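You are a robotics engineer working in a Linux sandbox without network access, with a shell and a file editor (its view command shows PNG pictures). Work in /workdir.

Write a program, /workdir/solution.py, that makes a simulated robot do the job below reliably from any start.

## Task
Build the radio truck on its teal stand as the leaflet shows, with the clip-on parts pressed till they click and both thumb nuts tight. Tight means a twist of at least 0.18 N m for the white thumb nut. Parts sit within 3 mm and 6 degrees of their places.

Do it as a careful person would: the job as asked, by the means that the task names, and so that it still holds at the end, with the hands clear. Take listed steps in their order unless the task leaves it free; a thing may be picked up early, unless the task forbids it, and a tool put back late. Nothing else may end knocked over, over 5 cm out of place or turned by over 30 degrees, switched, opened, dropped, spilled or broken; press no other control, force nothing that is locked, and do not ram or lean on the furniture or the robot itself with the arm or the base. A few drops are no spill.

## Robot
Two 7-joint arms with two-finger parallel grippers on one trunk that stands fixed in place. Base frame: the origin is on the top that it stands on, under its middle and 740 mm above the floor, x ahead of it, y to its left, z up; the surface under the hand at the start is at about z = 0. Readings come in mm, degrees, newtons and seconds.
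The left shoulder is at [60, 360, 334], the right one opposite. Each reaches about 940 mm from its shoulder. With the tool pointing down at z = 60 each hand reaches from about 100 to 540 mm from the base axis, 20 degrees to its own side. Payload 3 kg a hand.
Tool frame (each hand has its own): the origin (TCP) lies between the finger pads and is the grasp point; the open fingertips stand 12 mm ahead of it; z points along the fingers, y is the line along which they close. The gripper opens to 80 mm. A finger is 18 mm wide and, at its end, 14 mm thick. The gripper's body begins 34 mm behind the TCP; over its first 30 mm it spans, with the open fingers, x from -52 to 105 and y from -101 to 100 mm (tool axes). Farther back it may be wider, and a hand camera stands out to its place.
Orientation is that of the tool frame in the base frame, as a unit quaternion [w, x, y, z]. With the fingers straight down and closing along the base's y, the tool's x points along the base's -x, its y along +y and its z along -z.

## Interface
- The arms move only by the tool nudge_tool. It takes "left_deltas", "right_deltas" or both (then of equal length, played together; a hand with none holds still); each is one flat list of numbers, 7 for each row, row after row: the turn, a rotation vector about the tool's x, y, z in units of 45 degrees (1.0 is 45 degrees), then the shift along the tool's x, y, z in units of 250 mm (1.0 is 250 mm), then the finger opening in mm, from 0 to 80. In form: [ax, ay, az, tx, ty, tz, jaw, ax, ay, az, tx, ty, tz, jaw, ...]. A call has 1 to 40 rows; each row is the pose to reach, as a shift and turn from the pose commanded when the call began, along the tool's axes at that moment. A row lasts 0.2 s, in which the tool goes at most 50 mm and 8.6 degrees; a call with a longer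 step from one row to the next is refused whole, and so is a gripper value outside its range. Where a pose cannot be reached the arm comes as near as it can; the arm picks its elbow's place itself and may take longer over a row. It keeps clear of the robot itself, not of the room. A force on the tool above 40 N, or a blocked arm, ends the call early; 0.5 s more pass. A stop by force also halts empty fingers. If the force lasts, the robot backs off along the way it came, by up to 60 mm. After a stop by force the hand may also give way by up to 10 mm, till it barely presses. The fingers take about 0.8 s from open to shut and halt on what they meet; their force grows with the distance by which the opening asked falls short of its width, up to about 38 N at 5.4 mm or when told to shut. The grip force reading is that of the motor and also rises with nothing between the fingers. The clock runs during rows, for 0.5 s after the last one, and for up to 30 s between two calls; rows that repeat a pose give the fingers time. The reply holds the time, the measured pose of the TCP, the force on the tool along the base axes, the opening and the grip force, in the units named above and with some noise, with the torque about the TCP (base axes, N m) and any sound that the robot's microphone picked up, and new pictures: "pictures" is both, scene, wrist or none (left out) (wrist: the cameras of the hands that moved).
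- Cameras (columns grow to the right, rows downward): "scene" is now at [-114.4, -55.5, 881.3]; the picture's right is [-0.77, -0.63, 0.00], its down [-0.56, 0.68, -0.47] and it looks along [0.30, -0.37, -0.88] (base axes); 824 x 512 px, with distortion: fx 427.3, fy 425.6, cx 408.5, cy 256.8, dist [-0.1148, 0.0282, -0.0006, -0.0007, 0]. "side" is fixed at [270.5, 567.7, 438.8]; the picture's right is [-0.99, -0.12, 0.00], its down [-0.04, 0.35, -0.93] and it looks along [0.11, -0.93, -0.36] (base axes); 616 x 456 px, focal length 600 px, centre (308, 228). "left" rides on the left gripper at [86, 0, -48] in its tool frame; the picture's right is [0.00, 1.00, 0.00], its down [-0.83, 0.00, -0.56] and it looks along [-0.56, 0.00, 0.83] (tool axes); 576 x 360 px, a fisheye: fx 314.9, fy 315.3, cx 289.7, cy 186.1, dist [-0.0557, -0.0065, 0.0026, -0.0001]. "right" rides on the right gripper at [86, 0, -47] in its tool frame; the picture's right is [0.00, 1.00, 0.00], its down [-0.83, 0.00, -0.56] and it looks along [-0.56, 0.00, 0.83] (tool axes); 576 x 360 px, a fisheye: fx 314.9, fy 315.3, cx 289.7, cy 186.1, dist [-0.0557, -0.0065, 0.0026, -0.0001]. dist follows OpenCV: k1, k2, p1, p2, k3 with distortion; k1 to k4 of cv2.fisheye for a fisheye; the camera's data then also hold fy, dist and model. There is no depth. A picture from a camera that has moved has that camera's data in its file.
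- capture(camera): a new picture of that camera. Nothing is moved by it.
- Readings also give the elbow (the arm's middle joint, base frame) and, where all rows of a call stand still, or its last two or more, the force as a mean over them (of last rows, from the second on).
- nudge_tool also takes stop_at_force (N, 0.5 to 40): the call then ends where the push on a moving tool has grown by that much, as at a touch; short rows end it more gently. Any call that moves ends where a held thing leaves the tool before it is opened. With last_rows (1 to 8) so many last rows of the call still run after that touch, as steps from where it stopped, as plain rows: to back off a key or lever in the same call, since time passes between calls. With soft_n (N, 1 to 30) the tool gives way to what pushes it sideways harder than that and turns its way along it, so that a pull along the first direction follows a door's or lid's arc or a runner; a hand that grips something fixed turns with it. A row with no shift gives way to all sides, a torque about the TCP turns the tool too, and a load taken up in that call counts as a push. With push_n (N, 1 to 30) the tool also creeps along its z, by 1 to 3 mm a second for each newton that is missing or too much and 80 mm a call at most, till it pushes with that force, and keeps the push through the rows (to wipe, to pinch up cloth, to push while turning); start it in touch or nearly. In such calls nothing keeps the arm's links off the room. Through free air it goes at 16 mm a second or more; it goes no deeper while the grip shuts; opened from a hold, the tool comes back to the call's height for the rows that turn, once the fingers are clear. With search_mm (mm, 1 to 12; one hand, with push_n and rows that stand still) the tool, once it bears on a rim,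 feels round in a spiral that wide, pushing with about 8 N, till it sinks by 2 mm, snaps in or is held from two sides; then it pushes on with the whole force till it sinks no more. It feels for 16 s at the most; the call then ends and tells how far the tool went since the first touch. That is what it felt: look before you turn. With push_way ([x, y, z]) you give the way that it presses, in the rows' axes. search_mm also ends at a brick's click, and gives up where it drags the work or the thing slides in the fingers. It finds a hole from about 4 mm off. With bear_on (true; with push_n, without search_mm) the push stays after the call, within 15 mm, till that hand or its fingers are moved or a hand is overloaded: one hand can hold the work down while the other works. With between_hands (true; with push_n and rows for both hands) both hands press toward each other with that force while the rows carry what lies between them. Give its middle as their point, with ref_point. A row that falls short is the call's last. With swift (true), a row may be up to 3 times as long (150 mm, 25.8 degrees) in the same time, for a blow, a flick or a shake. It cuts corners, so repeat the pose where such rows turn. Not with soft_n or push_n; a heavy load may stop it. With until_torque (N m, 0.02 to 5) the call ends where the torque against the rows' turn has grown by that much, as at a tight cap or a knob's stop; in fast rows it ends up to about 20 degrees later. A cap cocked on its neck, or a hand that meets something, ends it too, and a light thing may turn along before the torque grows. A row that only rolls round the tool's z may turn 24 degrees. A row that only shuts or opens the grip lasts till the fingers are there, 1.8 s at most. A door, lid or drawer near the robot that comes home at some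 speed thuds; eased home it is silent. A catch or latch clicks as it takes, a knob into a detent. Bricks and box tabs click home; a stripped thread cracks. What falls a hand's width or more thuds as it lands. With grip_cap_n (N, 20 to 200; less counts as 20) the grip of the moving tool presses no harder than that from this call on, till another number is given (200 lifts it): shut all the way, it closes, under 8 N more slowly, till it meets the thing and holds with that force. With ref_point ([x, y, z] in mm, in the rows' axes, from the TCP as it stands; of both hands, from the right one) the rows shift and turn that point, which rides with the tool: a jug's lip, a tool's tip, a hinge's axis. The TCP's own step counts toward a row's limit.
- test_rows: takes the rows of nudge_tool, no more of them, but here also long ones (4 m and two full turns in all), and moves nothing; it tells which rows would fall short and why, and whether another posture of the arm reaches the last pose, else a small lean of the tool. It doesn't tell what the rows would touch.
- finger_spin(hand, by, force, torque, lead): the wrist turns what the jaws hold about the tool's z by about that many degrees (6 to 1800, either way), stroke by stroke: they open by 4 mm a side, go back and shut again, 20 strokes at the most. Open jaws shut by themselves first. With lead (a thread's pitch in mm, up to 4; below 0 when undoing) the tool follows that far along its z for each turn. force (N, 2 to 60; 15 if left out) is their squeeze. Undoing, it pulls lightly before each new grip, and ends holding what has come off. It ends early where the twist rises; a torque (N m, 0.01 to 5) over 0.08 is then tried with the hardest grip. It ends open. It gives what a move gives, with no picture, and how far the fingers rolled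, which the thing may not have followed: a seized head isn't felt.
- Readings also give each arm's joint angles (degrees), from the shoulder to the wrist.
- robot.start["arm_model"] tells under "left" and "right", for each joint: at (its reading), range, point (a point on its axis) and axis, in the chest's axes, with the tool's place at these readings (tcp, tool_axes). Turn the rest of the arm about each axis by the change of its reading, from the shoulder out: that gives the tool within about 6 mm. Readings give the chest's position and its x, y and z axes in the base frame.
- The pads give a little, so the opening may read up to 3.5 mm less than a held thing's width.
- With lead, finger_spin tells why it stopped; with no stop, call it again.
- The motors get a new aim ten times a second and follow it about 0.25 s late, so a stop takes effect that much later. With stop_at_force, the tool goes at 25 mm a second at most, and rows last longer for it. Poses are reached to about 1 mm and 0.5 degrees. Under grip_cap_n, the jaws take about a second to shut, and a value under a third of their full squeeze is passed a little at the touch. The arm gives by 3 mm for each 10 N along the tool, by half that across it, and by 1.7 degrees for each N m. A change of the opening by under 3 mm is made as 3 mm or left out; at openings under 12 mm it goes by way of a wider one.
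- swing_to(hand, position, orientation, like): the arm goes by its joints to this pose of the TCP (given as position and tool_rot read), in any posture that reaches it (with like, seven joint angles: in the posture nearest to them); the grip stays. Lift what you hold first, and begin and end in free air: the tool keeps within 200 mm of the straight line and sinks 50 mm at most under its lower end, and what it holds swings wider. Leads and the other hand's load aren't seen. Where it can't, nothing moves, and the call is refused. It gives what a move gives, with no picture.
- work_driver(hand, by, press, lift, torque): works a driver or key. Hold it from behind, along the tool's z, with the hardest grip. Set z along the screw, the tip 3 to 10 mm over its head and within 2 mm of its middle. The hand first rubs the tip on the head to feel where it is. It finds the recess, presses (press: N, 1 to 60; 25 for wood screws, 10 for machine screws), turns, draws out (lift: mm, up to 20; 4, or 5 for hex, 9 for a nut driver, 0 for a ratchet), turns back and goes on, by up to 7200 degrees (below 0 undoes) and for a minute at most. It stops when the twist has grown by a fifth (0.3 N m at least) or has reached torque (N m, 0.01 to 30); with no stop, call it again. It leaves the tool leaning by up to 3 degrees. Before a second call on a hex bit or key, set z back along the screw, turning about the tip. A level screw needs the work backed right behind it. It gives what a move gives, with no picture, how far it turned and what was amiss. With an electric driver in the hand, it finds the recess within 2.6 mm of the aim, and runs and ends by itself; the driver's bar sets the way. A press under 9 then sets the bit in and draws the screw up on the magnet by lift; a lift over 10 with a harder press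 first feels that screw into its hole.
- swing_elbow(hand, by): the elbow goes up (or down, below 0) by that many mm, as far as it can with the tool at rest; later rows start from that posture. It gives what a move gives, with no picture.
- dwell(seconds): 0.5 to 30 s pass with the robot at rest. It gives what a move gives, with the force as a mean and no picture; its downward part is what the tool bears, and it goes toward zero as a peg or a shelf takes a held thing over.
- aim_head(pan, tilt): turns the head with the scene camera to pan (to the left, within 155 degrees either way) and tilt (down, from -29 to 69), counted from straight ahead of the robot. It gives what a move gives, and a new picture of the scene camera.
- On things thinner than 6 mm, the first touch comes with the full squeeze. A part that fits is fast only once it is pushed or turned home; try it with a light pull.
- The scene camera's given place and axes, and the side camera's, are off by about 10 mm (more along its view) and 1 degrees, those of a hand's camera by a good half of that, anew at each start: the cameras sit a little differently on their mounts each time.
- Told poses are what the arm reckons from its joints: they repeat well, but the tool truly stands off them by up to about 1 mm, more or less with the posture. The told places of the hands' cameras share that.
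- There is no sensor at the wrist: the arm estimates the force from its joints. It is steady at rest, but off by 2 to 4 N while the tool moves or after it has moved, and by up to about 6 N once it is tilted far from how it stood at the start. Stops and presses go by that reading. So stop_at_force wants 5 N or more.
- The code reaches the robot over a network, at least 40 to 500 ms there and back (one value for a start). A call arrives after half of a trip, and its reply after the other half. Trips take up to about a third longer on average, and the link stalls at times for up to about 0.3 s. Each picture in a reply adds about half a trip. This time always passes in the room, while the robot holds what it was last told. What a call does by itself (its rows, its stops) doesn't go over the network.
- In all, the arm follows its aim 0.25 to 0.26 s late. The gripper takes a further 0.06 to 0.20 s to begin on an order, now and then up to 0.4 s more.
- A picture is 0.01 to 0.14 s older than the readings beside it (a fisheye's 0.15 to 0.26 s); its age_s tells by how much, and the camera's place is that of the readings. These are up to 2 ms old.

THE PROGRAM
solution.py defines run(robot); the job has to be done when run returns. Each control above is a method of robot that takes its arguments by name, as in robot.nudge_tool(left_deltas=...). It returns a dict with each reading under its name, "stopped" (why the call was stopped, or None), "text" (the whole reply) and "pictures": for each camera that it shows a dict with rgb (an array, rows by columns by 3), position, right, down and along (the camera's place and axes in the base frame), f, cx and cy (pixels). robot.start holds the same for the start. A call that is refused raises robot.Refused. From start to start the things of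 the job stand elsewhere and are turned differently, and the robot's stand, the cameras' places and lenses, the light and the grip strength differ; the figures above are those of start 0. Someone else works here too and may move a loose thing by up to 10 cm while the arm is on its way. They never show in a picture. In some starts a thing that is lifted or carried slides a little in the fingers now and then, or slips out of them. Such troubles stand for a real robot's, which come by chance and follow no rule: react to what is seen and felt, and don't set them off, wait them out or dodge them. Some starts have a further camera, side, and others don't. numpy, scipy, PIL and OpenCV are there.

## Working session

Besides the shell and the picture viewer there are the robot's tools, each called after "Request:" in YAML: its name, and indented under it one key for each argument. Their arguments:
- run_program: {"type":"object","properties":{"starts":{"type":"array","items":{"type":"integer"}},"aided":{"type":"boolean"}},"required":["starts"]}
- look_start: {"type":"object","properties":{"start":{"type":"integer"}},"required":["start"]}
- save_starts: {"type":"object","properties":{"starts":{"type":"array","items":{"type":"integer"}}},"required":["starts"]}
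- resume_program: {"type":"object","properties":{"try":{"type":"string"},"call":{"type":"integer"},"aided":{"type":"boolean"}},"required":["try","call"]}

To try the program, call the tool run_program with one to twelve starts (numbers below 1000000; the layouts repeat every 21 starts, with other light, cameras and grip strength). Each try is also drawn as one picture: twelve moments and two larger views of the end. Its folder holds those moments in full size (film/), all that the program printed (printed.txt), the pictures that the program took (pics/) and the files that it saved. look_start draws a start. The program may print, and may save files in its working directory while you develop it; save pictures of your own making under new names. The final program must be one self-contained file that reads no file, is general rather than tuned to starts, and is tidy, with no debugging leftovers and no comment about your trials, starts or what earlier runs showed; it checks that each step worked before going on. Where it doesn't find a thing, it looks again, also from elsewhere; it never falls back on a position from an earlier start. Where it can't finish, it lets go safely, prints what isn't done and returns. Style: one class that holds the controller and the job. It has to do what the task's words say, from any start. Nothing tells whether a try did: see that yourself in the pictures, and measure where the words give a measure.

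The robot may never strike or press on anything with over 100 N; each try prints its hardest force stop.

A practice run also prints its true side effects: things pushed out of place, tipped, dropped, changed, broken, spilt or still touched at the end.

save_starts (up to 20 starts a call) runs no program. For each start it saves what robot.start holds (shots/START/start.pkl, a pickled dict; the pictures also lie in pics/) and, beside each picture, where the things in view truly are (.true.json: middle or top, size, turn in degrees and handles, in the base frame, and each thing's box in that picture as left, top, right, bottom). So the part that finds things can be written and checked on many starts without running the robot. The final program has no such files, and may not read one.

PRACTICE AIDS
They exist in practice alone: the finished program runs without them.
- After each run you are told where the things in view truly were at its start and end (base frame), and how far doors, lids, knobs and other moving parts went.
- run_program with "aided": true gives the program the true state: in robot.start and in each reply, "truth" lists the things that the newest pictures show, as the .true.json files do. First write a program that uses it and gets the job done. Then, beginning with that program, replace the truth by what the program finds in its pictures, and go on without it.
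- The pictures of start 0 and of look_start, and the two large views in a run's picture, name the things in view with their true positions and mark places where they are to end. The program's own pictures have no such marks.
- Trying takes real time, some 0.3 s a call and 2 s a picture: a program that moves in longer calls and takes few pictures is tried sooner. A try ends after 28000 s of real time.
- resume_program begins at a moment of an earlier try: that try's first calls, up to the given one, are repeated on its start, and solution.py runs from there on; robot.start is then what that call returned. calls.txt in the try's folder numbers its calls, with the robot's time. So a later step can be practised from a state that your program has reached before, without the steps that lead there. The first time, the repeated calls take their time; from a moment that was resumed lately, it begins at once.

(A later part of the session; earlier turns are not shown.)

```bash
cd /workdir && cat src/10_geo.py src/20_parts.py src/40_kin.py
```

```text
"""Builds the radio truck on its stand. Lengths are in mm, angles in degrees, forces in N."""
from types import SimpleNamespace as Record

import cv2
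import numpy as np
from numpy.linalg import inv, norm
from scipy.optimize import least_squares
from scipy.sparse.csgraph import dijkstra
from scipy.spatial import ConvexHull, cKDTree
from scipy.spatial.distance import cdist
from scipy.spatial.transform import Rotation


# ---------------------------------------------------------------- frames and solids

def shift(x=0.0, y=0.0, z=0.0):
    frame = np.eye(4)
    frame[:3, 3] = x, y, z
    return frame


def twist(vector):
    """The frame for a shift and a rotation vector."""
    frame = shift(*vector[:3])
    frame[:3, :3] = cv2.Rodrigues(np.radians(np.array(vector[3:6], float)))[0]
    return frame


def untwist(frame):
    return np.r_[frame[:3, 3], Rotation.from_matrix(frame[:3, :3]).as_rotvec(degrees=True)]


def turn(axis, angle):
    return twist([0, 0, 0] + [angle * (name == axis) for name in "xyz"])


def moved(frame, step):
    """The frame after a shift and a turn about its own origin, both along the base axes."""
    result = twist(step) @ shift(*-frame[:3, 3]) @ frame
    result[:3, 3] += frame[:3, 3]
    return result


def apply(frame, points):
    return np.asarray(points, float) @ frame[:3, :3].T + frame[:3, 3]


def unit(vectors):
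    return vectors / (norm(vectors, axis=-1, keepdims=True) + 1e-12)


def apart(one, other):
    """Distance and angle between two frames."""
    step = untwist(inv(one) @ other)
    return norm(step[:3]), norm(step[3:])


def spiral(radius):
    """Level shifts that wind outward to the radius and end in the middle; none for no radius."""
    shares = np.r_[np.arange(1, 25) / 24, 0] if radius else []
    return [shift(*radius * share ** 0.7 * np.array([np.cos(19 * share), np.sin(19 * share)])) for share in shares]


def box(x0, x1, y0, y1, z0, z1, colour):
    return np.array([[x, y, z] for x in (x0, x1) for y in (y0, y1) for z in (z0, z1)], float), colour


def slab(outline, y0, y1, colour):
    return np.array([[x, y, z] for x, z in outline for y in (y0, y1)], float), colour


def rod(start, end, radius, colour, end_radius=None):
    start, end = np.array(start, float), np.array(end, float)
    along = unit(end - start)
    across = unit(np.cross(along, [1, 0, 0] if abs(along[0]) < 0.9 else [0, 1, 0]))
    sides = 16 if radius < 8 else 28
    angles = (np.arange(sides) + 0.5) * 2 * np.pi / sides
    ring = np.outer(np.cos(angles), across) + np.outer(np.sin(angles), np.cross(along, across))
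    ring *= 1 + 3.3 / sides ** 2
    return np.vstack([start + radius * ring, end + (end_radius or radius) * ring]), colour


def peg(x, y, z0, z1, radius, colour, end_radius=None):
    return rod((x, y, z0), (x, y, z1), radius, colour, end_radius)


def disc(y0, y1, z, radius, colour, end_radius=None):
    return rod((0, y0, z), (0, y1, z), radius, colour, end_radius)


def thinned_points(points, spacing):
    return points[np.unique((points / spacing).round(), axis=0, return_index=True)[1]]


def make_hull(solids):
    """The face planes of a union of convex solids, and a ball round them."""
    faces = [ConvexHull(corners).equations for corners, _ in solids]
    planes = [each[np.unique(each.round(4) + 0.0, axis=0, return_index=True)[1]] for each in faces]
    corners = np.vstack([corners for corners, _ in solids])
    middle = (corners.min(0) + corners.max(0)) / 2
    return Record(planes=np.vstack(planes), first=np.cumsum([0] + [len(each) for each in planes[:-1]]), corners=corners,
                  colours=np.array([colour for _, colour in solids]), middle=middle,
                  radius=norm(corners - middle, axis=1).max())


def make_shape(solids, spacing=1.5):
    """A hull with points along its outer edges and points over its skin."""
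    shape, edges, skin = make_hull(solids), [], []
    for index, (corners, _) in enumerate(solids):
        hull = ConvexHull(corners)
        faces = hull.equations
        for face, neighbours in enumerate(hull.neighbors):
            a, b, c = corners[hull.simplices[face]]
            count = int(max(norm(b - a), norm(c - a), norm(c - b)) / 2.0) + 1
            u, v = np.nonzero(np.add.outer(np.arange(count + 1), np.arange(count + 1)) <= count)
            skin.append(a + np.outer(u / count, b - a) + np.outer(v / count, c - a))
            for opposite, other in enumerate(neighbours):
                if other > face and faces[face, :3] @ faces[other, :3] < 0.9999:
                    start, end = corners[np.delete(hull.simplices[face], opposite)]
                    count = max(1, round(norm(end - start) / spacing))
                    rest = np.r_[unit(end - start), faces[face, :3], faces[other, :3], index]
                    points = start + np.outer((np.arange(count) + 0.5) / count, end - start)
                    edges.append(np.c_[points, np.tile(rest, (count, 1))])
    edges, skin = np.vstack(edges), np.vstack(skin[::-1])
    points, left, right, owner = edges[:, :3], edges[:, 6:9], edges[:, 9:12], edges[:, 12].astype(int)
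    inside = depths(shape, points)
    inside[np.arange(len(points)), owner] = 1
    keep = inside.min(1) > -0.05
    alike = shape.colours[owner][:, None] == shape.colours
    for one, other in ((left, right), (right, left)):
        flush = ((depths(shape, points + 0.3 * other - 0.1 * one) < 0) & alike).any(1)
        keep &= ~(flush & (depths(shape, points + 0.3 * other + 0.2 * one).min(1) > 0))
    shape.edges, shape.tangents, shape.left, shape.right = points[keep], edges[keep, 3:6], left[keep], right[keep]
    shape.sharp = (shape.left * shape.right).sum(1) < 0.85
    skin = thinned_points(skin, 2.5)
    shape.skin = skin[depths(shape, skin).min(1) > -0.5]
    return shape


def depths(shape, points):
    """For each point and solid, how far the point is outside (below 0: inside)."""
    return np.maximum.reduceat(points @ shape.planes[:, :3].T + shape.planes[:, 3], shape.first, axis=1)


def cast(shape, origins, ways):
    """For each ray and solid, how far along the ray it enters and leaves."""
    slope = (ways @ shape.planes[:, :3].T).astype(np.float32)
    slope[abs(slope) < 1e-7] = 1e-7
    reach = -(np.atleast_2d(origins) @ shape.planes[:, :3].T + shape.planes[:, 3]).astype(np.float32) / slope
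    return (np.maximum.reduceat(np.where(slope < 0, reach, -1e9), shape.first, axis=1),
            np.minimum.reduceat(np.where(slope > 0, reach, 1e9), shape.first, axis=1))


def hidden(shape, frame, points, eye):
    """Which points the shape, standing at the frame, hides from the eye."""
    points, eye = apply(inv(frame), points), apply(inv(frame), eye)
    ways = unit(eye - points)
    near = np.flatnonzero(norm(np.cross(shape.middle - eye, ways), axis=1) < shape.radius)
    result = np.zeros(len(points), bool)
    if len(near):
        enter, leave = cast(shape, points[near], ways[near])
        before = enter < norm(eye - points[near], axis=1)[:, None]
        result[near] = ((leave - np.maximum(enter, 0) > 0.4) & before).any(1)
    return result


def outline(shape, frame, eye, most=700):
    """Points and directions (base frame) of the edges that the shape shows to the eye."""
    ways = apply(inv(frame), eye) - shape.edges
    left, right = (ways * shape.left).sum(1) > 0, (ways * shape.right).sum(1) > 0
    shown = np.flatnonzero((left ^ right) | (left & right & shape.sharp))
    shown = shown[np.unique(np.linspace(0, len(shown) - 1, most).astype(int))]
    points = apply(frame, shape.edges[shown])
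    free = ~hidden(shape, frame, points, eye)
    return points[free], shape.tangents[shown[free]] @ frame[:3, :3].T


# ---------------------------------------------------------------- the kit (x to the truck's front, z up)

BOTH = (-1, 1)


def stud(x, y, z):
    return peg(x, y, z, z + 3.6, 2.9, "stud")


def hoop(x, y, z0, z1, radius, colour):
    """Two legs and a top bar with rounded corners."""
    solids = [rod((x, 4 - y, z1), (x, y - 4, z1), radius, colour)]
    for s in BOTH:
        solids += [peg(x, s * y, z0, z1 - 4, radius, colour),
                   rod((x, s * (y + 0.2), z1 - 4.8), (x, s * (y - 4.8), z1 + 0.2), radius, colour)]
    return solids


def sockets(y):
    return [peg(0, s * y, -0.1, 1, 3.1, "hole") for s in BOTH]


def stand_solids():
    return ([box(-59.7, 59.7, -39.8, 39.8, 0, 5.6, "teal"), box(-41.7, 41.7, -18.8, 18.8, 5.6, 33, "teal"),
             peg(-25, 0, 33, 39.8, 4.9, "metal"), peg(25, 0, 33, 39.8, 2.9, "metal")]
            + [peg(s * 53, t * 33, 5.6, 6.6, 2.7, "metal") for s in BOTH for t in BOTH])


def chassis_solids():
    solids = [box(-117.9, 117.9, -25.9, 25.9, 0, 8, "grey"), peg(-25, 0, -0.1, 8.1, 5.3, "hole"),
              peg(25, 0, -0.1, 8.1, 3.3, "hole")]
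    for s in BOTH:
        solids += [peg(s * 90, 0, 8, 64.5, 2.9, "metal"), stud(-57.6, s * 7, 8), stud(37, s * 9, 8),
                   box(-60, 60, s * 23.1, s * 25.9, 8, 12, "grey"), box(-36, 16.5, s * 14.3, s * 17, 8, 13, "grey"),
                   box(s * 23.8 - 9.7, s * 26.3 - 9.7, -17, 17, 8, 13, "grey")]
        for t in BOTH:
            solids += [stud(s * 110, t * 12, 8)]
            solids += [box(s * 72 + u * 3.4, s * 72 + u * 12, t * 23.1, t * 25.9, 8, 27.8, "grey") for u in BOTH]
    return solids


def body_solids():
    solids = [box(-115.6, 113.4, -27.7, 27.7, 5, 13.8, "red"), box(-30.8, 32.8, -23.6, 23.6, 13.8, 15.5, "black"),
              box(41, 113.4, -27.7, 27.7, 13.8, 31, "red"), peg(-90, 0, 0, 13.9, 3.6, "hole"),
              peg(90, 0, 0, 31.1, 3.6, "hole")]
    for s in BOTH:
        solids += [stud(-48, s * 12, 13.8), stud(-9.6, s * 9, 15.5), stud(53.2, s * 16, 31)]
    return solids


def axle_solids(geared):
    solids = [disc(-27, 27, 0, 3, "metal")] + [disc(14.4, 19.2, 0, 8.5, "orange")] * geared
    for s in BOTH:
        solids += [disc(s * 35, s * 51.2, 0, 27.6, "black"), disc(s * 32.1, s * 35, 0, 23.9, "black", 27.6),
                   disc(s * 51.2, s * 54, 0, 27.6, "black", 23.9), disc(s * 31.8, s * 54.3, 0, 16.9, "yellow"),
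                   disc(s * 26.8, s * 32, 0, 3.2, "yellow", 9.2)]
    return solids


SOLIDS = {
    "stand": stand_solids(),
    "chassis": chassis_solids(),
    "motor": [box(-8.8, 8.8, -13, 13, 0, 4.8, "metal"), disc(-7.8, 11.6, 11.2, 8.4, "metal"),
              disc(-12.8, -7.8, 11.2, 8.4, "blue"), disc(12.4, 19.6, 11.2, 5.4, "brass")],
    "battery": [box(-22.6, 22.6, -13.1, 13.1, 0.4, 16.2, "green")],
    "receiver": [box(-10.8, 10.8, -15.8, 15.8, 0, 16, "blue")]
                + [box(-7.2, 7.2, y - 1.1, y + 1.1, 15, 16.2, "hole") for y in (-9, -3, 3, 9)] + sockets(9),
    "geared axle": axle_solids(True),
    "plain axle": axle_solids(False),
    "bumper": [box(-8, 8, -26, 26, 0, 12, "black"), box(-16.3, -8, -28.8, 28.8, 0, 12.6, "black")]
              + [box(-16.7, -15, s * 15.7, s * 26.3, 2.5, 9, "red") for s in BOTH] + sockets(12),
    "bull bar": [box(-8, 8, -25.9, 25.9, 0, 8, "metal"), box(8, 16.8, -28.6, 28.6, 0, 12.5, "metal")]
                + hoop(12.8, 17.1, 12.5, 35.3, 2.5, "metal") + sockets(12),
    "body": body_solids(),
    "spare wheel": [peg(0, 0, 3, 15, 26.8, "black"), peg(0, 0, 0, 3, 24, "black", 26.8),
                    peg(0, 0, 15, 17.9, 26.8, "black", 24), peg(0, 0, -0.1, 18.1, 16.4, "yellow"),
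                    peg(0, 0, -0.2, 18.2, 3.6, "hole")],
    "nut": [peg(0, 0, 0, 13.6, 12.9, "white"), peg(0, 0, -0.1, 13.7, 4.9, "brass"), peg(0, 0, -0.2, 13.8, 3.1, "hole")],
    "roll bar": [box(-8.8, 8.8, -26.8, 26.8, 0, 7.9, "black")] + hoop(0, 22, 7.9, 55, 3.3, "black") + sockets(12),
    "seat": [box(-12.9, 12.9, -16.9, 16.9, 0, 11.6, "yellow"),
             slab([(-12.5, 11.6), (-5, 11.6), (-8.8, 32), (-14.9, 32)], -16.6, 16.6, "yellow")] + sockets(9),
    "exhaust": [peg(0, 0, 0, 26.4, 7, "metal"), peg(0, 0, 26.4, 28.8, 7, "metal", 4.1), peg(0, 0, 28.8, 41.9, 4.1, "metal"),
                peg(0, 0, -0.1, 1, 3.1, "hole")],
    "aerial": [peg(0, 0, 0, 17.4, 6.9, "orange"), peg(0, 0, 17.4, 82.6, 1.3, "orange"), peg(0, 0, 82.6, 91.2, 2.9, "orange")],
    "cab": [slab([(-34.7, 0), (34.7, 0), (34.7, 22.5), (23.2, 48.3), (-34.7, 48.3)], -26.8, 26.8, "red")]
           + [stud(0, s * 15.8, 48.3) for s in BOTH],
    "beacon": [peg(0, 0, 0, 12, 7.3, "amber"), peg(0, 0, 12, 15.4, 7.3, "amber", 6)],
}


def spins(axis, count):
    return np.array([turn(axis, 360 * index / count) for index in range(count)])


def flipped(frames, flip):
    return np.concatenate([frames, frames @ flip])


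SYMMETRIES = dict.fromkeys(SOLIDS, spins("z", 1))
SYMMETRIES.update(dict.fromkeys(("battery", "receiver", "roll bar"), spins("z", 2)))
SYMMETRIES.update(dict.fromkeys(("exhaust", "aerial", "beacon"), spins("z", 24)))
SYMMETRIES.update({kind: flipped(spins("z", 24), shift(z=height) @ turn("y", 180))
                   for kind, height in (("spare wheel", 17.9), ("nut", 13.6))})
SYMMETRIES.update({"geared axle": spins("y", 24), "plain axle": flipped(spins("y", 24), turn("z", 180))})


def hand_solids(opening):
    """The fingers, the gripper's body and its camera in the tool frame."""
    solids = []
    for s in BOTH:
        y0, y1 = s * opening / 2, s * (opening / 2 + 14)
        knuckle = box(-11, 11, y0 + s * 2, y1 + s * 12, -36, -22, "")[0]
        solids += [box(-9, 9, y0, y1, -6, 12, "finger"), (np.vstack([box(-9, 9, y0, y1, -6, -5, "")[0], knuckle]), "finger")]
    return solids + [slab([(-19, -33), (19, -33), (32, -62), (32, -110), (-32, -110), (-32, -62)], -103, 103, "palm"),
                     box(-53, -28, -16, 16, -83, -41, "palm"), peg(0, 0, -260, -100, 52, "palm"),
                     slab([(71, -64), (92, -44), (113, -65), (92, -85)], -17, 17, "camera"),
                     rod((28, 0, -93), (78, 0, -71), 9, "camera")]


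def mount_solids(foot=89):
    """The fixed parts of the robot: the feet of the arms, of this radius, and the head's mast with its clamp."""
    solids = [box(-80, 105, -34, 34, 70, 115, ""), peg(10, 0, 0, 70, 48, ""), box(0, 85, -27, 27, 0, 12, ""),
              rod((-30, 0, 100), (-170, 0, 860), 40, ""),
              peg(-140, 0, 820, 980, 90, "")]
    for s in BOTH:
        solids += [peg(60, s * 360, 0, 155, foot, ""), peg(60, s * 360, 0, 35, foot + 14, ""),
                   peg(60, s * 360, 140, 290, 62, ""), slab([(-100, 0), (60, 0), (60, 140), (-100, 70)], s * 265, s * 455, "")]
    return solids


def easel_solids(feet):
    """Leaflets that lean back from their feet (x, and the span in y), with their props."""
    return [slab([(x, 0), (x + 165, 268), (x + 400, 268), (x + 400, 0)], y0, y1, "") for x, y0, y1 in feet]


# In the leaflet's order: each part, what it goes on, and where on that.
STEPS = (("chassis", "stand", (0, 0, 34)), ("motor", "chassis", (-57.6, 0, 8)), ("battery", "chassis", (-9.7, 0, 8)),
         ("receiver", "chassis", (37, 0, 8)), ("geared axle", "chassis", (-72, 0, 19)), ("plain axle", "chassis", (72, 0, 19)),
         ("bumper", "chassis", (-110, 0, 8)), ("bull bar", "chassis", (110, 0, 8)), ("body", "chassis", (0, 0, 22.6)),
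         ("spare wheel", "body", (-90, 0, 13.8)), ("nut", "chassis", (-90, 0, 54.3)), ("nut", "chassis", (90, 0, 53.6)),
         ("roll bar", "body", (-48, 0, 13.8)), ("seat", "body", (-9.6, 0, 15.5)), ("exhaust", "body", (53.2, -16, 31)),
         ("aerial", "body", (53.2, 16, 31)), ("cab", "body", (1, 0, 13.8)), ("beacon", "cab", (0, -15.8, 48.3)),
         ("beacon", "cab", (0, 15.8, 48.3)))
CLIPPED = ("motor", "receiver", "bumper", "bull bar", "roll bar", "seat", "exhaust", "aerial", "cab", "beacon")
# The pitch of the posts' thread, and how far above its seat a nut begins on it.
PITCH, THREAD = 1.0, 6.0
# How far above its seat a part first meets what it goes on; studs stand 4 mm high.
ENTRIES = {"chassis": 7, "battery": 6, "geared axle": 12, "plain axle": 12, "body": 42, "spare wheel": 28, "nut": 11}
# Parts that hide their seat from the hand's camera.
HIDING = ("chassis", "body", "spare wheel", "nut", "cab")
# Parts far out on the chassis, which tips off its stand unless its other end is held down while they are pressed.
OUTBOARD = ("motor", "bumper", "bull bar")
# Parts that would fall off if they were let go before they click.
OVERHANGING = ("bull bar",)

# ---------------------------------------------------------------- arm kinematics

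DOWN = np.diag([-1.0, 1.0, -1.0, 1.0])
STYLES = ((0, 0), (-35, 0), (35, 0), (-70, 0), (70, 0), (20, 145), (-20, -145), (45, 100), (-45, -100),
          (100, -140), (-100, 140))


def make_chain(start, hand):
    model = start["arm_model"][hand]
    axes, chest = np.array(start["chest axes"], float).T, np.array(start["chest position"], float)
    tool = shift(*(axes @ model["tcp"] + chest))
    tool[:3, :3] = Rotation.from_matrix(axes @ np.array(model["tool_axes"]).T).as_matrix()
    ways = unit(np.array(model["axis"]) @ axes.T)
    cross = np.array([np.cross(np.eye(3), way) for way in ways])
    return Record(at=np.array(model["at"]), limits=np.array(model["range"], float), axes=ways, tool=tool,
                  points=np.array(model["point"]) @ axes.T + chest, cross=cross, square=cross @ cross)


def links(chain, joints):
    """For each posture, how each link has moved from the model's posture."""
    angles = np.radians(np.atleast_2d(joints) - chain.at)[:, :, None, None]
    turns = np.eye(3) + np.sin(angles) * chain.cross + (1 - np.cos(angles)) * chain.square
    frames = np.zeros(turns.shape[:2] + (4, 4))
    frames[..., :3, :3], frames[..., 3, 3] = turns, 1
    frames[..., :3, 3] = chain.points - (turns @ chain.points[:, :, None])[..., 0]
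    for joint in range(1, 7):
        frames[:, joint] = frames[:, joint - 1] @ frames[:, joint]
    return frames


def tool_of(chain, joints):
    return links(chain, joints)[:, 6] @ chain.tool


def solve(chain, goals, joints, like=None, rounds=30, margin=3):
    """Joint angles for each goal from those given, drawn toward a posture if asked, and the miss in mm."""
    goals = np.reshape(goals, (-1, 4, 4))
    joints = np.array(np.broadcast_to(joints, (len(goals), 7)), float)
    for left in range(rounds, 0, -1):
        frames = links(chain, joints)
        tools = frames[:, 6] @ chain.tool
        ways = (frames[..., :3, :3] @ chain.axes[:, :, None])[..., 0]
        points = (frames[..., :3, :3] @ chain.points[:, :, None])[..., 0] + frames[..., :3, 3]
        slopes = np.concatenate([np.cross(ways, tools[:, None, :3, 3] - points) / 300, ways], 2)
        turns = Rotation.from_matrix(goals[:, :3, :3] @ tools[:, :3, :3].transpose(0, 2, 1)).as_rotvec()
        error = np.c_[(goals[:, :3, 3] - tools[:, :3, 3]) / 300, turns]
        pull = np.zeros_like(joints)
        if like is not None and left > 8:
            pull = np.radians(like - joints) * [0.06, 0.06, 0.6, 0.06, 0.09, 0.06, 0.02]
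        normal = slopes.transpose(0, 2, 1) @ slopes + (0.02 if left > 8 else 1e-4) * np.eye(6)
        rest = error - (pull[:, None] @ slopes)[:, 0]
        step = pull + (slopes @ np.linalg.solve(normal, rest[..., None]))[..., 0]
        step *= np.minimum(1, 0.5 / (abs(step).max(1) + 1e-9))[:, None]
        joints = np.clip(joints + np.degrees(step), chain.limits[:, 0] + margin, chain.limits[:, 1] - margin)
    return joints, 300 * norm(error, axis=1)


def seed_postures(chain, goals, styles):
    """For each goal and style (the elbow's swing, and the wrist's roll), a posture that is near the goal."""
    goals, (elbows, rolls) = np.repeat(goals, len(styles), 0), np.tile(styles, (len(goals), 1)).T
    wrist = goals[:, :3, 3] - 207 * goals[:, :3, 2] - chain.points[1]
    bearing = np.degrees(np.arctan2(wrist[:, 1], wrist[:, 0]))
    x, y = goals[:, :3, 0], goals[:, :3, 1]
    heading = np.degrees(np.arctan2(-x[:, 1] - y[:, 0], y[:, 1] - x[:, 0]))
    joints = np.where(rolls[:, None] == 0, [0.0, 10, 0, 125, 0, 40, 0], [0.0, 14, 0, 155, 0, -10, 0])
    joints[:, 0], joints[:, 2], joints[:, 4] = chain.axes[0, 2] * bearing - 0.8 * elbows, elbows, rolls
    joints[:, 6] = (chain.axes[0, 2] * (bearing - heading) - rolls + 225) % 360 - 225
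    return joints


def strain(distance):
    """Roughly how awkward it is for an arm to work this far from its shoulder's axis."""
    return np.maximum(0, 330 - distance) / 80 + np.maximum(0, distance - 660) / 70


def arm_balls(chain):
    """Balls that cover the arm in the model's posture: link, centre and radius."""
    _, shoulder, upper, elbow, _, wrist, flange = chain.points
    fore = chain.axes[4] * np.sign(chain.axes[4] @ (wrist - elbow))
    side, up = chain.axes[5] * chain.axes[0, 2], -chain.tool[:3, 2]
    knuckle = flange + 107 * up
    balls = [(0, shoulder + s * 68 * chain.axes[1], 62) for s in BOTH]
    balls += [(1, shoulder + share * (upper - shoulder), 62) for share in (0.3, 0.6)] + [(2, upper, 62)]
    balls += [(2, elbow + s * 62 * chain.axes[3], 60) for s in BOTH]
    balls += [(3, wrist - back * fore, 62) for back in (370, 300, 235)]
    balls += [(4, wrist - back * fore + out * side, radius)
              for back, out, radius in ((175, 30, 52), (135, 78, 42), (68, 80, 42), (0, 80, 50))]
    balls += [(5, wrist + 15 * side, 58), (5, knuckle + 38 * up, 50), (5, knuckle - 15 * up, 54)]
    hand = [(0, 0, -155, 50), (0, 0, -118, 50), (92, 0, -64, 27), (55, 0, -80, 18), (-40, 0, -62, 24)]
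    hand += [(0, y, z, radius) for y in (-80, -40, 0, 40, 80) for z, radius in ((-54, 25), (-80, 31))]
    hand += [(0, y, -10, 24) for y in (-42, -14, 14, 42)]
    balls += [(6, apply(chain.tool, ball[:3]), ball[3]) for ball in hand]
    link, centre, radius = map(np.array, zip(*balls))
    return Record(link=link, centre=centre, radius=radius.astype(float))


def ball_centres(chain, balls, joints):
    frames = links(chain, joints)[:, np.minimum(balls.link, 6)]
    return (frames[..., :3, :3] @ balls.centre[:, :, None])[..., 0] + frames[..., :3, 3]


def between(start, end, shares):
    """Frames along the straight way from one frame to another."""
    step = untwist(inv(start) @ end)
    return np.array([start @ twist(step * share) for share in shares])


def follow(chain, joints, frames):
    """The postures that the arm takes along these frames when it moves its joints least, and its misses."""
    postures, misses = [], []
    for frame in frames:
        joints, miss = solve(chain, frame, joints, rounds=4)
        postures.append(joints[0])
        misses.append(miss[0])
    return np.array(postures), np.array(misses)



def cover(points, size=24):
    """Centres and radii of balls that cover the points."""
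    cells = np.unique(np.floor(points / size), axis=0, return_inverse=True)[1].ravel()
    groups = [points[cells == cell] for cell in range(cells.max() + 1)]
    centres = np.array([(group.min(0) + group.max(0)) / 2 for group in groups])
    return centres, np.array([norm(group - centre, axis=1).max() for group, centre in zip(groups, centres)])
```

```bash
cd /workdir && cat src/45_grip.py src/50_robot.py
```

```text
# ---------------------------------------------------------------- ways to hold a part, and room for the hand

# Where the pads may pinch a part: the point between them, the heading of their line, its length and a cost.
PINCHES = {
    "chassis": [((x, 0, 7), 0, 51.8, 0.1 + abs(x) / 120) for x in (0, -20, 20, -36, 36, -48, 48)],
    "motor": [((3, 3.4, 13), 0, 32.4, 0.2), ((0, 1, 13), 90, 16.8, 0)],
    "battery": [((x, 0, 11), 0, 26.2, abs(x) / 40) for x in (0, -10, 10)] + [((0, 0, 11), 90, 45.2, 0.2)],
    "receiver": [((0, 0, 10), 0, 31.6, 0), ((0, 0, 10), 90, 21.6, 0.1)],
    "geared axle": [((0, s * 43, 0), 90, 55.2, 0) for s in BOTH],
    "plain axle": [((0, 43, 0), 90, 55.2, 0)],
    "bumper": [((-4, 0, 7), 0, 57.6, 0.3), ((-10, 0, 7), 0, 57.6, 0.2), ((4, 0, 7), 0, 52, 0)]
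              + [((-4.2, y, 7), 90, 24.3, 0.4) for y in (-17, 0, 17)],
    "bull bar": [((10, 0, 7), 0, 57.2, 0.2), ((-4, 0, 5), 0, 51.8, 0), ((12.8, 0, 22), 0, 39.2, 0.8)]
                + [((4.4, y, 5), 90, 24.8, 0.5) for y in (-17, 0, 17)],
    "body": [((x, 0, 10), 0, 55.4, abs(x - 10) / 120) for x in (10, -10, 30, -30)] + [((55, 0, 24), 0, 55.4, 0.4)],
    "spare wheel": [((0, 0, 10), 0, 53.6, 0)],
    "nut": [((0, 0, 8), 0, 25.8, 0)],
    "roll bar": [((0, 0, z), 0, 50.6, cost) for z, cost in ((30, 0), (38, 0.1), (46, 0.3))] + [((0, 0, 5), 0, 53.6, 0.5)],
    "seat": [((0, 0, 8), 0, 33.8, 0), ((-8, 0, 18), 0, 33.4, 0.6), ((0, 0, 7), 90, 25.8, 0.8)],
    "exhaust": [((0, 0, z), 0, 14, cost) for z, cost in ((17, 0), (23, 0.1), (10, 0.2))],
    "aerial": [((0, 0, 86), 0, 5.8, 0.2), ((0, 0, 11), 0, 13.8, 0)],
    "cab": [((x, 0, z), 0, 53.6, cost) for x in (0, -8) for z, cost in ((28, 0), (36, 0.1))] + [((0, 0, 17), 90, 69.4, 0.8)],
    "beacon": [((0, 0, 8), 0, 14.6, 0)],
}
# Rubber tyres give in the grip, so the fingers close on them by this much only.
SQUEEZES = {"geared axle": 7, "plain axle": 7}
# Where the fingertips may press a part home: the point, the radius of a small top there, and the fingers' opening.
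PRESSES = {
    "motor": [((0, 1, 19.6), 0, 0)], "receiver": [((0, 0, 16), 0, 0)],
    "bumper": [((-1, 0, 12), 0, 0)], "bull bar": [((12.8, 0, 37.8), 0, 0)], "roll bar": [((0, 0, 58.3), 0, 0)],
    "seat": [((6, 0, 11.6), 0, 0)], "exhaust": [((0, 0, 41.9), 4, 0)], "aerial": [((0, 0, 91.2), 3, 0)],
    "cab": [((-14, 0, 48.3), 0, 0)], "beacon": [((0, 0, 15.4), 6, 0)],
}
# The gap on each side of the part, the margin round the fingers, and what so little room costs.
TAKING = ((8, 5, 0), (6, 3, 0.15), (4, 2, 0.5), (3, 1, 1.2))
LEAVING = ((4, 3, 0), (2.5, 2, 0.2), (2, 0, 1.0))
TOUCHING = ((0, 3, 0), (0, 1, 0.6))


def thinned(solids, spacing):
    shape = make_shape(solids, spacing)
    return np.vstack([shape.edges, thinned_points(shape.skin, spacing)])


FINGER = thinned(hand_solids(0)[2:4], 4.5)
PALM = thinned(hand_solids(0)[4:6] + hand_solids(0)[7:], 12)


def make_holds(shape, pinches):
    """The tool frames, in the part's frame, at which the hand can hold it, with their widths, costs and bearings."""
    holds = []
    for point, heading, width, cost in pinches:
        hand = make_hull(hand_solids(width + 2))
        hand.planes[hand.first[4]:, 3] -= 2
        for flip, lean in np.ndindex(2, 45):
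            angle = (lean * 8 + 180) % 360 - 180
            for side, depth in [(side, depth) for side in (0, -4.5, 4.5) for depth in (4, 7, 9.5)]:
                frame = shift(*point) @ turn("z", heading + 180 * flip) @ DOWN @ turn("y", angle) @ shift(side, 0, -depth)
                holds.append((frame, width, cost + abs(side) / 25 + (depth - 4) ** 2 / 70, heading * 90 + flip * 45 + lean, hand))
    frames, widths, costs, bearings, hands = zip(*holds)
    return Record(frames=np.array(frames), widths=np.array(widths), costs=np.array(costs), bearings=np.array(bearings),
                  hands=hands, shape=shape)


def touch_frames(presses):
    """The tool frames and openings with which the fingertips rest on these points: a small top under one, else their low edge."""
    frames, openings = [], []
    for point, radius, opening in presses:
        for yaw, lean in np.ndindex(2 if opening else 12, 9):
            angle = 9 * lean - 36
            tip = (0, 6, -12) if radius else (8.5 * np.sign(angle), 0, -12)
            frames.append(shift(z=radius * np.tan(np.radians(abs(angle)))) @ shift(*point) @ turn("z", yaw * (180 if opening else 30))
                          @ DOWN @ turn("y", angle) @ shift(*tip))
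            openings.append(opening)
    return np.array(frames), np.array(openings, float)


def hold_fits(holds, index):
    """Whether the shut hand touches the part with its pads alone."""
    return depths(holds.hands[index], apply(inv(holds.frames[index]), holds.shape.skin)).min() > 0


def make_relief(things, fixtures, spots, slant=np.zeros(2)):
    """The height of the fixtures and of the (shape, frame) things over each mm of the table round the spots.

    Heights are taken along lines that lean by the slant (mm aside for each mm up)."""
    reach = 190 + 200 * abs(slant)
    low = spots.min(0) - reach
    size = ((spots.max(0) + reach - low) // 4 + 1).astype(int)
    origins = np.c_[low + 2 + 4 * np.mgrid[:size[0], :size[1]].reshape(2, -1).T + 400 * slant, np.full(size.prod(), 400)]
    heights = []
    for batch in np.array_split(origins, len(origins) // 5000 + 1):
        enter, leave = cast(fixtures, batch, -np.r_[slant, 1][None])
        heights.append(np.where((enter < leave) & (leave > 0), np.maximum(400 - enter, 0), 0).max(1))
    heights = np.kron(np.concatenate(heights).reshape(size), np.ones((4, 4))).astype(np.float32)
    for shape, frame in things:
        points = apply(frame, np.vstack([shape.skin, shape.edges]))
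        cells = (points[:, :2] - points[:, 2:] * slant - low).astype(int)
        inside = ((cells >= 0) & (cells < heights.shape)).all(1)
        np.maximum.at(heights, tuple(cells[inside].T), points[inside, 2])
    return Record(low=low, slant=slant, widened={0: cv2.morphologyEx(heights, cv2.MORPH_CLOSE, np.ones((3, 3)))})


def headroom(relief, frames, points, margin):
    """For each frame, how high its lowest points stay over all that lies within the margin of them."""
    if margin not in relief.widened:
        kernel = cv2.getStructuringElement(cv2.MORPH_ELLIPSE, (2 * margin + 1,) * 2)
        relief.widened[margin] = cv2.dilate(relief.widened[0], kernel)
    points = points @ frames[:, :3, :3].transpose(0, 2, 1) + frames[:, None, :3, 3]
    cells = (points[..., :2] - points[..., 2:] * relief.slant - relief.low).astype(int)
    return (points[..., 2] - relief.widened[margin][cells[..., 0], cells[..., 1]]).min(1)


def tilt_costs(frames):
    """What it costs that the tool leans; inf where it leans too far or its fingers would not close level."""
    tilts = np.degrees(np.arccos(np.clip(-frames[..., 2, 2], -1, 1)))
    return np.where((tilts < 75) & (abs(frames[..., 2, 1]) < 0.45) & (frames[..., 2, 3] > 12), (tilts / 50) ** 2, np.inf)


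def room_costs(relief, frames, widths, levels):
    """For a hand let down from above to each frame: what its room costs (inf if it has none), and the gap to open by."""
    size, widths = frames.shape[:-2], np.broadcast_to(widths, frames.shape[:-2]).ravel()
    frames = frames.reshape(-1, 4, 4)
    costs, gaps = np.full(len(frames), np.inf), np.zeros(len(frames))
    chosen = np.flatnonzero(np.isfinite(tilt_costs(frames)))
    for gap, margin, cost in levels:
        gaps[chosen] = np.minimum(gap, 39.8 - widths[chosen] / 2)
        finger = FINGER + (widths[chosen] / 2 + gaps[chosen])[:, None, None] * [0, 1, 0]
        room = headroom(relief, frames[chosen], np.hstack([finger, finger * [1, -1, 1]]), margin)
        costs[chosen[room > 0.9]] = cost + np.maximum(0, 2.5 - room[room > 0.9]) / 6
        chosen = chosen[room <= 0.9]
    chosen = np.flatnonzero(np.isfinite(costs))
    room = headroom(relief, frames[chosen], PALM, 8)
    costs[chosen] += np.where(room > 3, np.maximum(0, 12 - room) / 18, np.inf)
    return (costs + tilt_costs(frames)).reshape(size), gaps.reshape(size)


# ---------------------------------------------------------------- the controller and the job

PARK = np.array([0.0, -15, 0, 60, 0, 90, 0])
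FLOOR = 90
GIVE = 0.3
EFFORT = np.array([1, 1, 0.8, 0.7, 0.4, 0.4, 0.25])


class TruckBuilder:
    def __init__(self, robot):
        self.robot, self.state, self.sounds = robot, dict(robot.start), []
        self.dice = np.random.default_rng(0)
        self.kit = make_kit()
        self.mounts, self.screens = make_hull(mount_solids()), make_hull(mount_solids(66))
        self.holds = {kind: make_holds(self.kit[kind], pinches) for kind, pinches in PINCHES.items()}
        self.parts, self.stand, self.failures = [], None, []
        self.set_room(-500, [(480, -1500, 1500)], 2000)
        self.arms = [self.make_arm(name) for name in ("left", "right")]

    def make_arm(self, name):
        chain = make_chain(self.robot.start, name)
        arm = Record(name=name, chain=chain, balls=arm_balls(chain), jaw=80.0, correction=np.eye(4), load=None,
                     top=0, slant=np.zeros(2))
        arm.aim = self.tool(arm)
        arm.camera = inv(arm.aim) @ make_view(self.robot.start["pictures"][name], np.eye(4)).told
        return arm

    # ------------------------------------------------------------ single calls

    def call(self, control, **arguments):
        """Works a control. Raises InterruptedError if a held part has left the fingers."""
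        reply = getattr(self.robot, control)(**arguments)
        self.state.update(reply)
        self.sounds += [line for line in reply["text"].splitlines() if line.startswith("heard")]
        for arm in self.arms:
            if arm.load and min(self.state[arm.name + "_gripper_width"], self.state[arm.name + "_grasp_force"]) < 1.2:
                part, arm.load, arm.aim = arm.load, None, self.tool(arm)
                part.frame, part.state = arm.aim @ inv(part.grip), "lost"
                raise InterruptedError(f"The {part.kind} slipped out of the fingers.")
        return reply

    def clicks(self):
        return sum("snap" in sound or "click" in sound for sound in self.sounds)

    def tool(self, arm):
        frame = shift(*self.state[arm.name + "_position"])
        frame[:3, :3] = Rotation.from_quat(np.roll(self.state[arm.name + "_tool_rot"], -1)).as_matrix()
        return frame

    def joints(self, arm):
        return np.array(self.state[arm.name + "_joint angles"], float)

    def other(self, arm):
        return self.arms[arm is self.arms[0]]

    def play(self, ways, pictures="none", **options):
        """Plays a list of tool frames for each (arm, frames) pair, all in one call."""
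        for arm, frames in ways:
            steps = [untwist(inv(arm.aim) @ frame) for frame in frames]
            options[arm.name + "_deltas"] = [float(v) for step in steps for v in (*step[3:] / 45, *step[:3] / 250, arm.jaw)]
        reply = self.call("nudge_tool", pictures=pictures, **options)
        for arm, frames in ways:
            arm.aim = self.tool(arm) if reply["stopped"] else frames[-1]
        return reply

    def glide(self, arm, goal, pace=40, rest=0, **options):
        """Moves the tool straight to the goal through free air, by at most pace a row. Tells whether it got there."""
        for _ in range(4):
            distance, angle = apart(arm.aim, goal)
            count = int(max(distance / pace, angle / 7.5)) + 1
            frames = list(between(arm.aim, goal, np.arange(1, count + 1) / count)) + [goal] * rest
            if self.play([(arm, frames[:40])], **options)["stopped"] or count <= 40:
                break
        return self.arrived(arm, goal)

    def arrived(self, arm, goal):
        distance, angle = apart(self.tool(arm), goal)
        if distance < 3 and angle < 2:
            return True
        arm.aim = self.tool(arm)
        return False

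    def set_jaw(self, arm, opening):
        arm.jaw = float(np.clip(opening, 0, 80))
        self.play([(arm, [arm.aim] * 2)])
        return self.state[arm.name + "_gripper_width"]

    def look(self, arm):
        picture = self.play([(arm, [arm.aim] * 2)], pictures="wrist")["pictures"][arm.name]
        view = make_view(picture, arm.correction)
        view.tool = self.tool(arm)
        view.blockers = [(self.screens, np.eye(4))]
        for each in self.arms:
            solids = hand_solids(self.state[each.name + "_gripper_width"])
            hand = make_hull(solids[:5] if each is arm else solids)
            hand.planes[:, 3] -= 1.5
            view.blockers.append((hand, self.tool(each)))
        return view

    # ------------------------------------------------------------ travel

    def things(self, *without):
        """The (shape, frame) pairs of the stand and of the parts that lie about or are fitted."""
        return [(part.shape, part.frame) for part in self.parts + [self.stand]
                if part and part.state in ("loose", "fitted") and not any(part is each for each in without)]

    def gauge(self, arm, load=None, low=False, neighbour=None):
        """A function that gives, for postures, the arm's room to the surroundings and to the robot itself.

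        load is a (shape, frame in the tool) pair. With low, the hand may come near the table and the parts."""
        balls, other = arm.balls, self.other(arm)
        if load:
            centres, radii = cover(apply(arm.chain.tool @ load[1], load[0].skin))
            balls = Record(link=np.r_[balls.link, np.full(len(radii), 7)], centre=np.vstack([balls.centre, centres]),
                           radius=np.r_[balls.radius, radii])
        fixed = ball_centres(other.chain, other.balls, self.joints(other) if neighbour is None else neighbour)[0]
        outer, inner, far = balls.link >= 2, balls.link <= 2, balls.link >= 5
        high = outer & ((balls.link < 6) | (balls.radius > 45)) if low else outer
        tree = cKDTree(np.vstack([apply(frame, shape.skin[::5]) for shape, frame in self.things()] + [[0, 0, -1000]]))

        def measure(joints):
            centres = ball_centres(arm.chain, balls, joints)
            flat, size = centres.reshape(-1, 3), centres.shape[:2]
            room = np.minimum(depths(self.easel, flat).min(1), flat[:, 1] - self.wall).reshape(size) - balls.radius
            parts = tree.query(centres[:, high], distance_upper_bound=90)[0]
            ground = np.minimum(parts - 8, centres[:, high, 2] - (20 if low else FLOOR)) - balls.radius[high]
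            body = np.minimum((cdist(flat, fixed) - other.balls.radius - 10).min(1).reshape(size),
                              depths(self.mounts, flat).min(1).reshape(size) + np.where(high, 0, 30))
            own = norm(centres[:, far, None] - centres[:, None, inner], axis=3) - balls.radius[inner]
            return (np.minimum(room[:, high].min(1), ground.min(1)),
                    np.minimum((body - balls.radius)[:, outer].min(1), (own.min(2) - balls.radius[far]).min(1)))

        return measure

    def route(self, arm, goal, measure):
        """Postures that lead from the present one to the goal along clear straight lines, or None."""
        start, limits = self.joints(arm), arm.chain.limits
        ends = np.array([start, goal])
        slack, wanted = np.minimum(*measure(ends)) - 3, 18 if arm.load else 10

        def clear(one, other):
            shares = np.linspace(0, 1, int(abs((other - one) * EFFORT).max() / 2) + 3)[:, None]
            line = one + shares * (other - one)
            away = abs((line[:, None] - ends) * EFFORT).max(2)
            return (np.minimum(*measure(line)) > np.minimum((slack + 0.6 * away).min(1), wanted)).all()

        if clear(start, goal):
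            return [goal]
        shares = self.dice.dirichlet([0.5, 0.5, 0.25], 240)
        spread = self.dice.normal(size=(240, 7)) * self.dice.uniform(2, 22, (240, 1)) / np.sqrt(EFFORT)
        nodes = np.clip(shares @ [start, goal, PARK] + spread, limits[:, 0] + 8, limits[:, 1] - 8)
        nodes = np.vstack([ends, nodes[np.minimum(*measure(nodes)) > wanted + 10]])
        costs, checked = cdist(nodes * EFFORT, nodes * EFFORT) + 8, set()
        costs[0, 1] = 0
        for _ in range(400):
            before = dijkstra(costs, indices=0, return_predecessors=True)[1]
            if before[1] < 0:
                break
            path = [1]
            while path[0]:
                path.insert(0, before[path[0]])
            for leg in zip(path, path[1:]):
                if leg not in checked and not clear(*nodes[list(leg)]):
                    costs[leg] = 0
                    break
                checked.add(leg)
            else:
                return list(nodes[path[1:]])
        return None

    def hop(self, arm, posture, roomy):
        """Goes to a near posture: by the joints where there is room, else by rows along the same way."""
        start, goal = self.joints(arm), tool_of(arm.chain, posture)[0]
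        if roomy:
            try:
                self.call("swing_to", hand=arm.name, position=goal[:3, 3].tolist(), like=posture.tolist(),
                          orientation=np.roll(Rotation.from_matrix(goal[:3, :3]).as_quat(), 1).tolist())
                arm.aim = goal
                return self.arrived(arm, goal)
            except self.robot.Refused:
                pass
        frames = tool_of(arm.chain, start + np.linspace(0, 1, 80)[:, None] * (posture - start))
        frames[0] = arm.aim
        sizes = np.cumsum([max(np.divide(apart(*pair), (30, 6))) for pair in zip(frames, frames[1:])])
        chosen = list(frames[1:][np.diff(sizes.astype(int), prepend=0) > 0]) + [goal]
        for first in range(0, len(chosen), 20):
            if self.play([(arm, chosen[first:first + 20])])["stopped"]:
                break
        return self.arrived(arm, goal)

    def retreat(self, arm):
        """Lifts the hand back to the height from which it came down."""
        for most, pace in ((13, 6), (400, 40)):
            climb = min(most, arm.top - arm.aim[2, 3])
            if climb > 2:
                self.glide(arm, shift(*climb * arm.slant, climb) @ arm.aim, pace)

    def travel(self, arm, posture):
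        """Takes the arm, with what it holds, to the posture clear of everything. Tells whether it got there."""
        self.retreat(arm)
        arm.top, arm.slant = 0, np.zeros(2)
        measure = self.gauge(arm, arm.load and (arm.load.shape, inv(arm.load.grip)))
        for _ in range(3):
            way = self.route(arm, posture, measure)
            if way is None:
                return False
            stops = []
            for one, other in zip([self.joints(arm)] + way, way):
                count = int(abs((other - one) * EFFORT).max() / 48) + 1
                stops += [one + (other - one) * (index + 1) / count for index in range(count)]
            for stop in stops:
                line = np.linspace(self.joints(arm), stop, 8)
                if not self.hop(arm, stop, measure(line)[1].min() > 35) or abs(self.joints(arm) - stop).max() > 25:
                    break
            else:
                return True
        return apart(self.tool(arm), tool_of(arm.chain, posture)[0])[0] < 3

    def hover(self, arm, way):
        """Brings the arm, with the other one out of its way, to where a planned way down begins."""
        self.park(self.other(arm))
        return self.hover_beside(arm, way)

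    def hover_beside(self, arm, way):
        if not self.travel(arm, way.hover):
            return self.shun(arm, way)
        arm.top, arm.slant = arm.aim[2, 3], way.slant
        return True

    def shun(self, arm, way):
        """Notes that a way down has failed, so that later plans prefer another."""
        self.failures.append((arm, way.goal))
        return False

    def park(self, arm):
        return abs(self.joints(arm) - PARK).max() < 5 or self.travel(arm, PARK)

    def postures(self, arm, goals, measure, styles=STYLES):
        """For each goal and style a posture, and what it costs (inf if it does not reach the goal freely)."""
        goals = np.reshape(goals, (-1, 4, 4))
        seeds = seed_postures(arm.chain, goals, styles)
        joints, miss = solve(arm.chain, np.repeat(goals, len(styles), 0), seeds, seeds, margin=5)
        room, robot = measure(joints)
        edge = np.minimum(joints - arm.chain.limits[:, 0], arm.chain.limits[:, 1] - joints).min(1)
        costs = (abs(joints[:, 2]) / 100 + (joints[:, 4] / 220) ** 2 + np.maximum(0, 1 - edge / 15) + np.maximum(0, 1 - room / 30)
                 + 1.5 * np.maximum(0, 1 - robot / 60))
        costs = np.where((miss < 0.5) & (room > 8) & (robot > 12), costs, np.inf)
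        return joints.reshape(len(goals), -1, 7), costs.reshape(len(goals), -1)

    def best_postures(self, arm, goals, styles):
        joints, costs = self.postures(arm, goals, self.gauge(arm), styles)
        return joints[np.arange(len(joints)), costs.argmin(1)], costs.min(1)

    # ------------------------------------------------------------ looking round

    def viewpoint(self, arm, target, distance, yaw, tilt):
        """The tool frame at which the hand's camera looks at the target."""
        frame = turn("z", yaw) @ DOWN @ turn("y", tilt)
        return shift(*(target - apply(frame @ arm.camera, [0, 0, distance]))) @ frame

    def find_stand(self):
        """Places the stand roughly by the head's camera, and the wall and the leaflet by the stand."""
        picture = self.state["pictures"]["scene"]
        for pan in (0, -40, 40, -20, None):
            blob = teal_blob(picture["rgb"])
            if len(blob) > 400:
                way, eye = head_ray(picture, blob.mean(0)), np.array(picture["position"])
                place = eye + way * (15 - eye[2]) / way[2]
                self.set_stand(shift(*place[:2]) @ turn("z", -90))
                return True
            if pan is not None:
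                for arm in self.arms:
                    self.park(arm)
                picture = self.call("aim_head", pan=pan, tilt=60)["pictures"]["scene"]
        return False

    def set_stand(self, frame):
        self.stand = Record(kind="stand", shape=self.kit["stand"], frame=frame, state="fitted")
        self.set_room(min(frame[1, 3] - 490, -505), [(frame[0, 3] + 170, -1500, 1500)], frame[1, 3] + 365)

    def set_room(self, wall, feet, border):
        """Sets the y of the wall, the feet of the leaflets and the y from which on the table belongs to other work."""
        self.wall, self.border, self.easel = wall, border, make_hull(easel_solids(feet))
        self.fixtures = make_hull(mount_solids() + easel_solids(feet) + [box(-900, 1500, wall - 900, wall, 0, 390, ""),
                                                                         box(150, 1500, border, border + 900, 0, 30, "")])

    def calibrate(self, arm):
        """Finds how the hand's camera sits, and where the stand is, from pictures of the stand taken from all round."""
        self.park(self.other(arm))
        views, shape = [], self.stand.shape
        for distance in (235, 275, 315):
            target = self.stand.frame[:3, 3] + [0, 0, 15]
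            goals = np.array([self.viewpoint(arm, target, distance, yaw, tilt) @ shift(y=self.dice.choice(BOTH) * distance / 4)
                              for yaw in range(0, 360, 30) for tilt in (-5, 12, 30)])
            joints, costs = self.best_postures(arm, goals, STYLES[:3])
            chosen = []
            while len(chosen) < 6 and np.isfinite(costs).any():
                novelty = [min([apart(goal, goals[i])[1] for i in chosen] + [120]) for goal in goals]
                chosen.append(np.argmin(costs - np.array(novelty) / 25))
                costs[chosen[-1]] = np.inf
            for index in sorted(chosen, key=lambda i: joints[i, 6]):
                if self.travel(arm, joints[index]):
                    views += [view for view in [self.look(arm)] if len(teal_blob(view.rgb)) > 1500]
            if len(views) >= 4:
                correction, frame = rough_mount(views, shape)
                correction, frame = fit_mount(views, shape, frame, correction)
                frame = max((frame, frame @ turn("z", 180)), key=lambda each: support(views, shape, each)[0])
                arm.correction, frame = fit_mount(views, shape, frame, correction, (2, 2, 1.5))
                if support(views, shape, frame)[0] > 0.35:
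                    arm.stand = frame
                    self.set_stand(frame)
                    return views
        return []

    def survey(self, arm, cells, wanted, distance):
        """Takes the pictures that best give each cell of the table its wanted number of views, and counts them off."""
        low, high = cells.min(0), cells.max(0)
        targets = [np.r_[self.dice.uniform(low[:2], high[:2]), 0] for _ in range(70)]
        goals = np.array([self.viewpoint(arm, target, distance, yaw + self.dice.uniform(-30, 30), self.dice.uniform(8, 36))
                          for target in targets for yaw in (0, 90, 180, 270)])
        self.park(self.other(arm))
        joints, costs = self.best_postures(arm, goals, STYLES[:1])
        goals, joints = goals[costs < 1.2], joints[costs < 1.2]
        view, shares = make_view(self.robot.start["pictures"][arm.name], np.eye(4)), []
        for goal in goals:
            view.frame = goal @ arm.camera
            eye, pixels = view.frame[:3, 3], project(view, cells)
            shown = in_picture(view, pixels, 25) & (pixels[:, 1] < 290) & ~hidden(self.screens, np.eye(4), cells, eye)
            shares.append(shown * np.clip(4.2 - 3 * norm(cells - eye, axis=1) / distance, 0, 1))
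        shares, chosen, views = np.reshape(shares, (len(goals), len(cells))), [], []
        while len(goals) and len(chosen) < 14:
            gains = np.minimum(shares, np.maximum(wanted, 0)).sum(1)
            if gains.max() < max(1, 0.012 * len(cells)):
                break
            chosen.append(gains.argmax())
            wanted -= shares[chosen[-1]]
            shares[norm((goals @ arm.camera - goals[chosen[-1]] @ arm.camera)[:, :3, 3], axis=1) < 0.22 * distance] = 0
        while chosen:
            index = min(chosen, key=lambda i: norm((joints[i] - self.joints(arm)) * EFFORT))
            chosen.remove(index)
            if self.travel(arm, joints[index]):
                views.append(self.look(arm))
        return views

    def table_cells(self, low, high):
        cells = np.mgrid[low[0]:high[0]:30, low[1]:high[1]:30, 5:6].reshape(3, -1).T.astype(float)
        free = (depths(self.screens, cells).min(1) > 15) & (depths(self.easel, cells).min(1) > -90)
        return cells[free & (cells[:, 0] > -20) & (cells[:, 1] > self.wall - 70)]

    def look_round(self):
        """Calibrates both hands' cameras and takes pictures of the whole work area."""
        views = []
        for arm in self.arms:
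            views += self.calibrate(arm)
            x, y = self.stand.frame[:2, 3]
            if arm is self.arms[0]:
                cells = self.table_cells((-10, y - 560), (x + 300, y + 430))
                wanted = np.full(len(cells), 2.6)
                near = norm(cells[:, :2] - arm.chain.points[0, :2], axis=1) < 820
                share = wanted * near
                views += self.survey(arm, cells, share, 340)
                wanted = share + wanted * ~near
            else:
                views += self.survey(arm, cells, wanted, 340)
        return views
```

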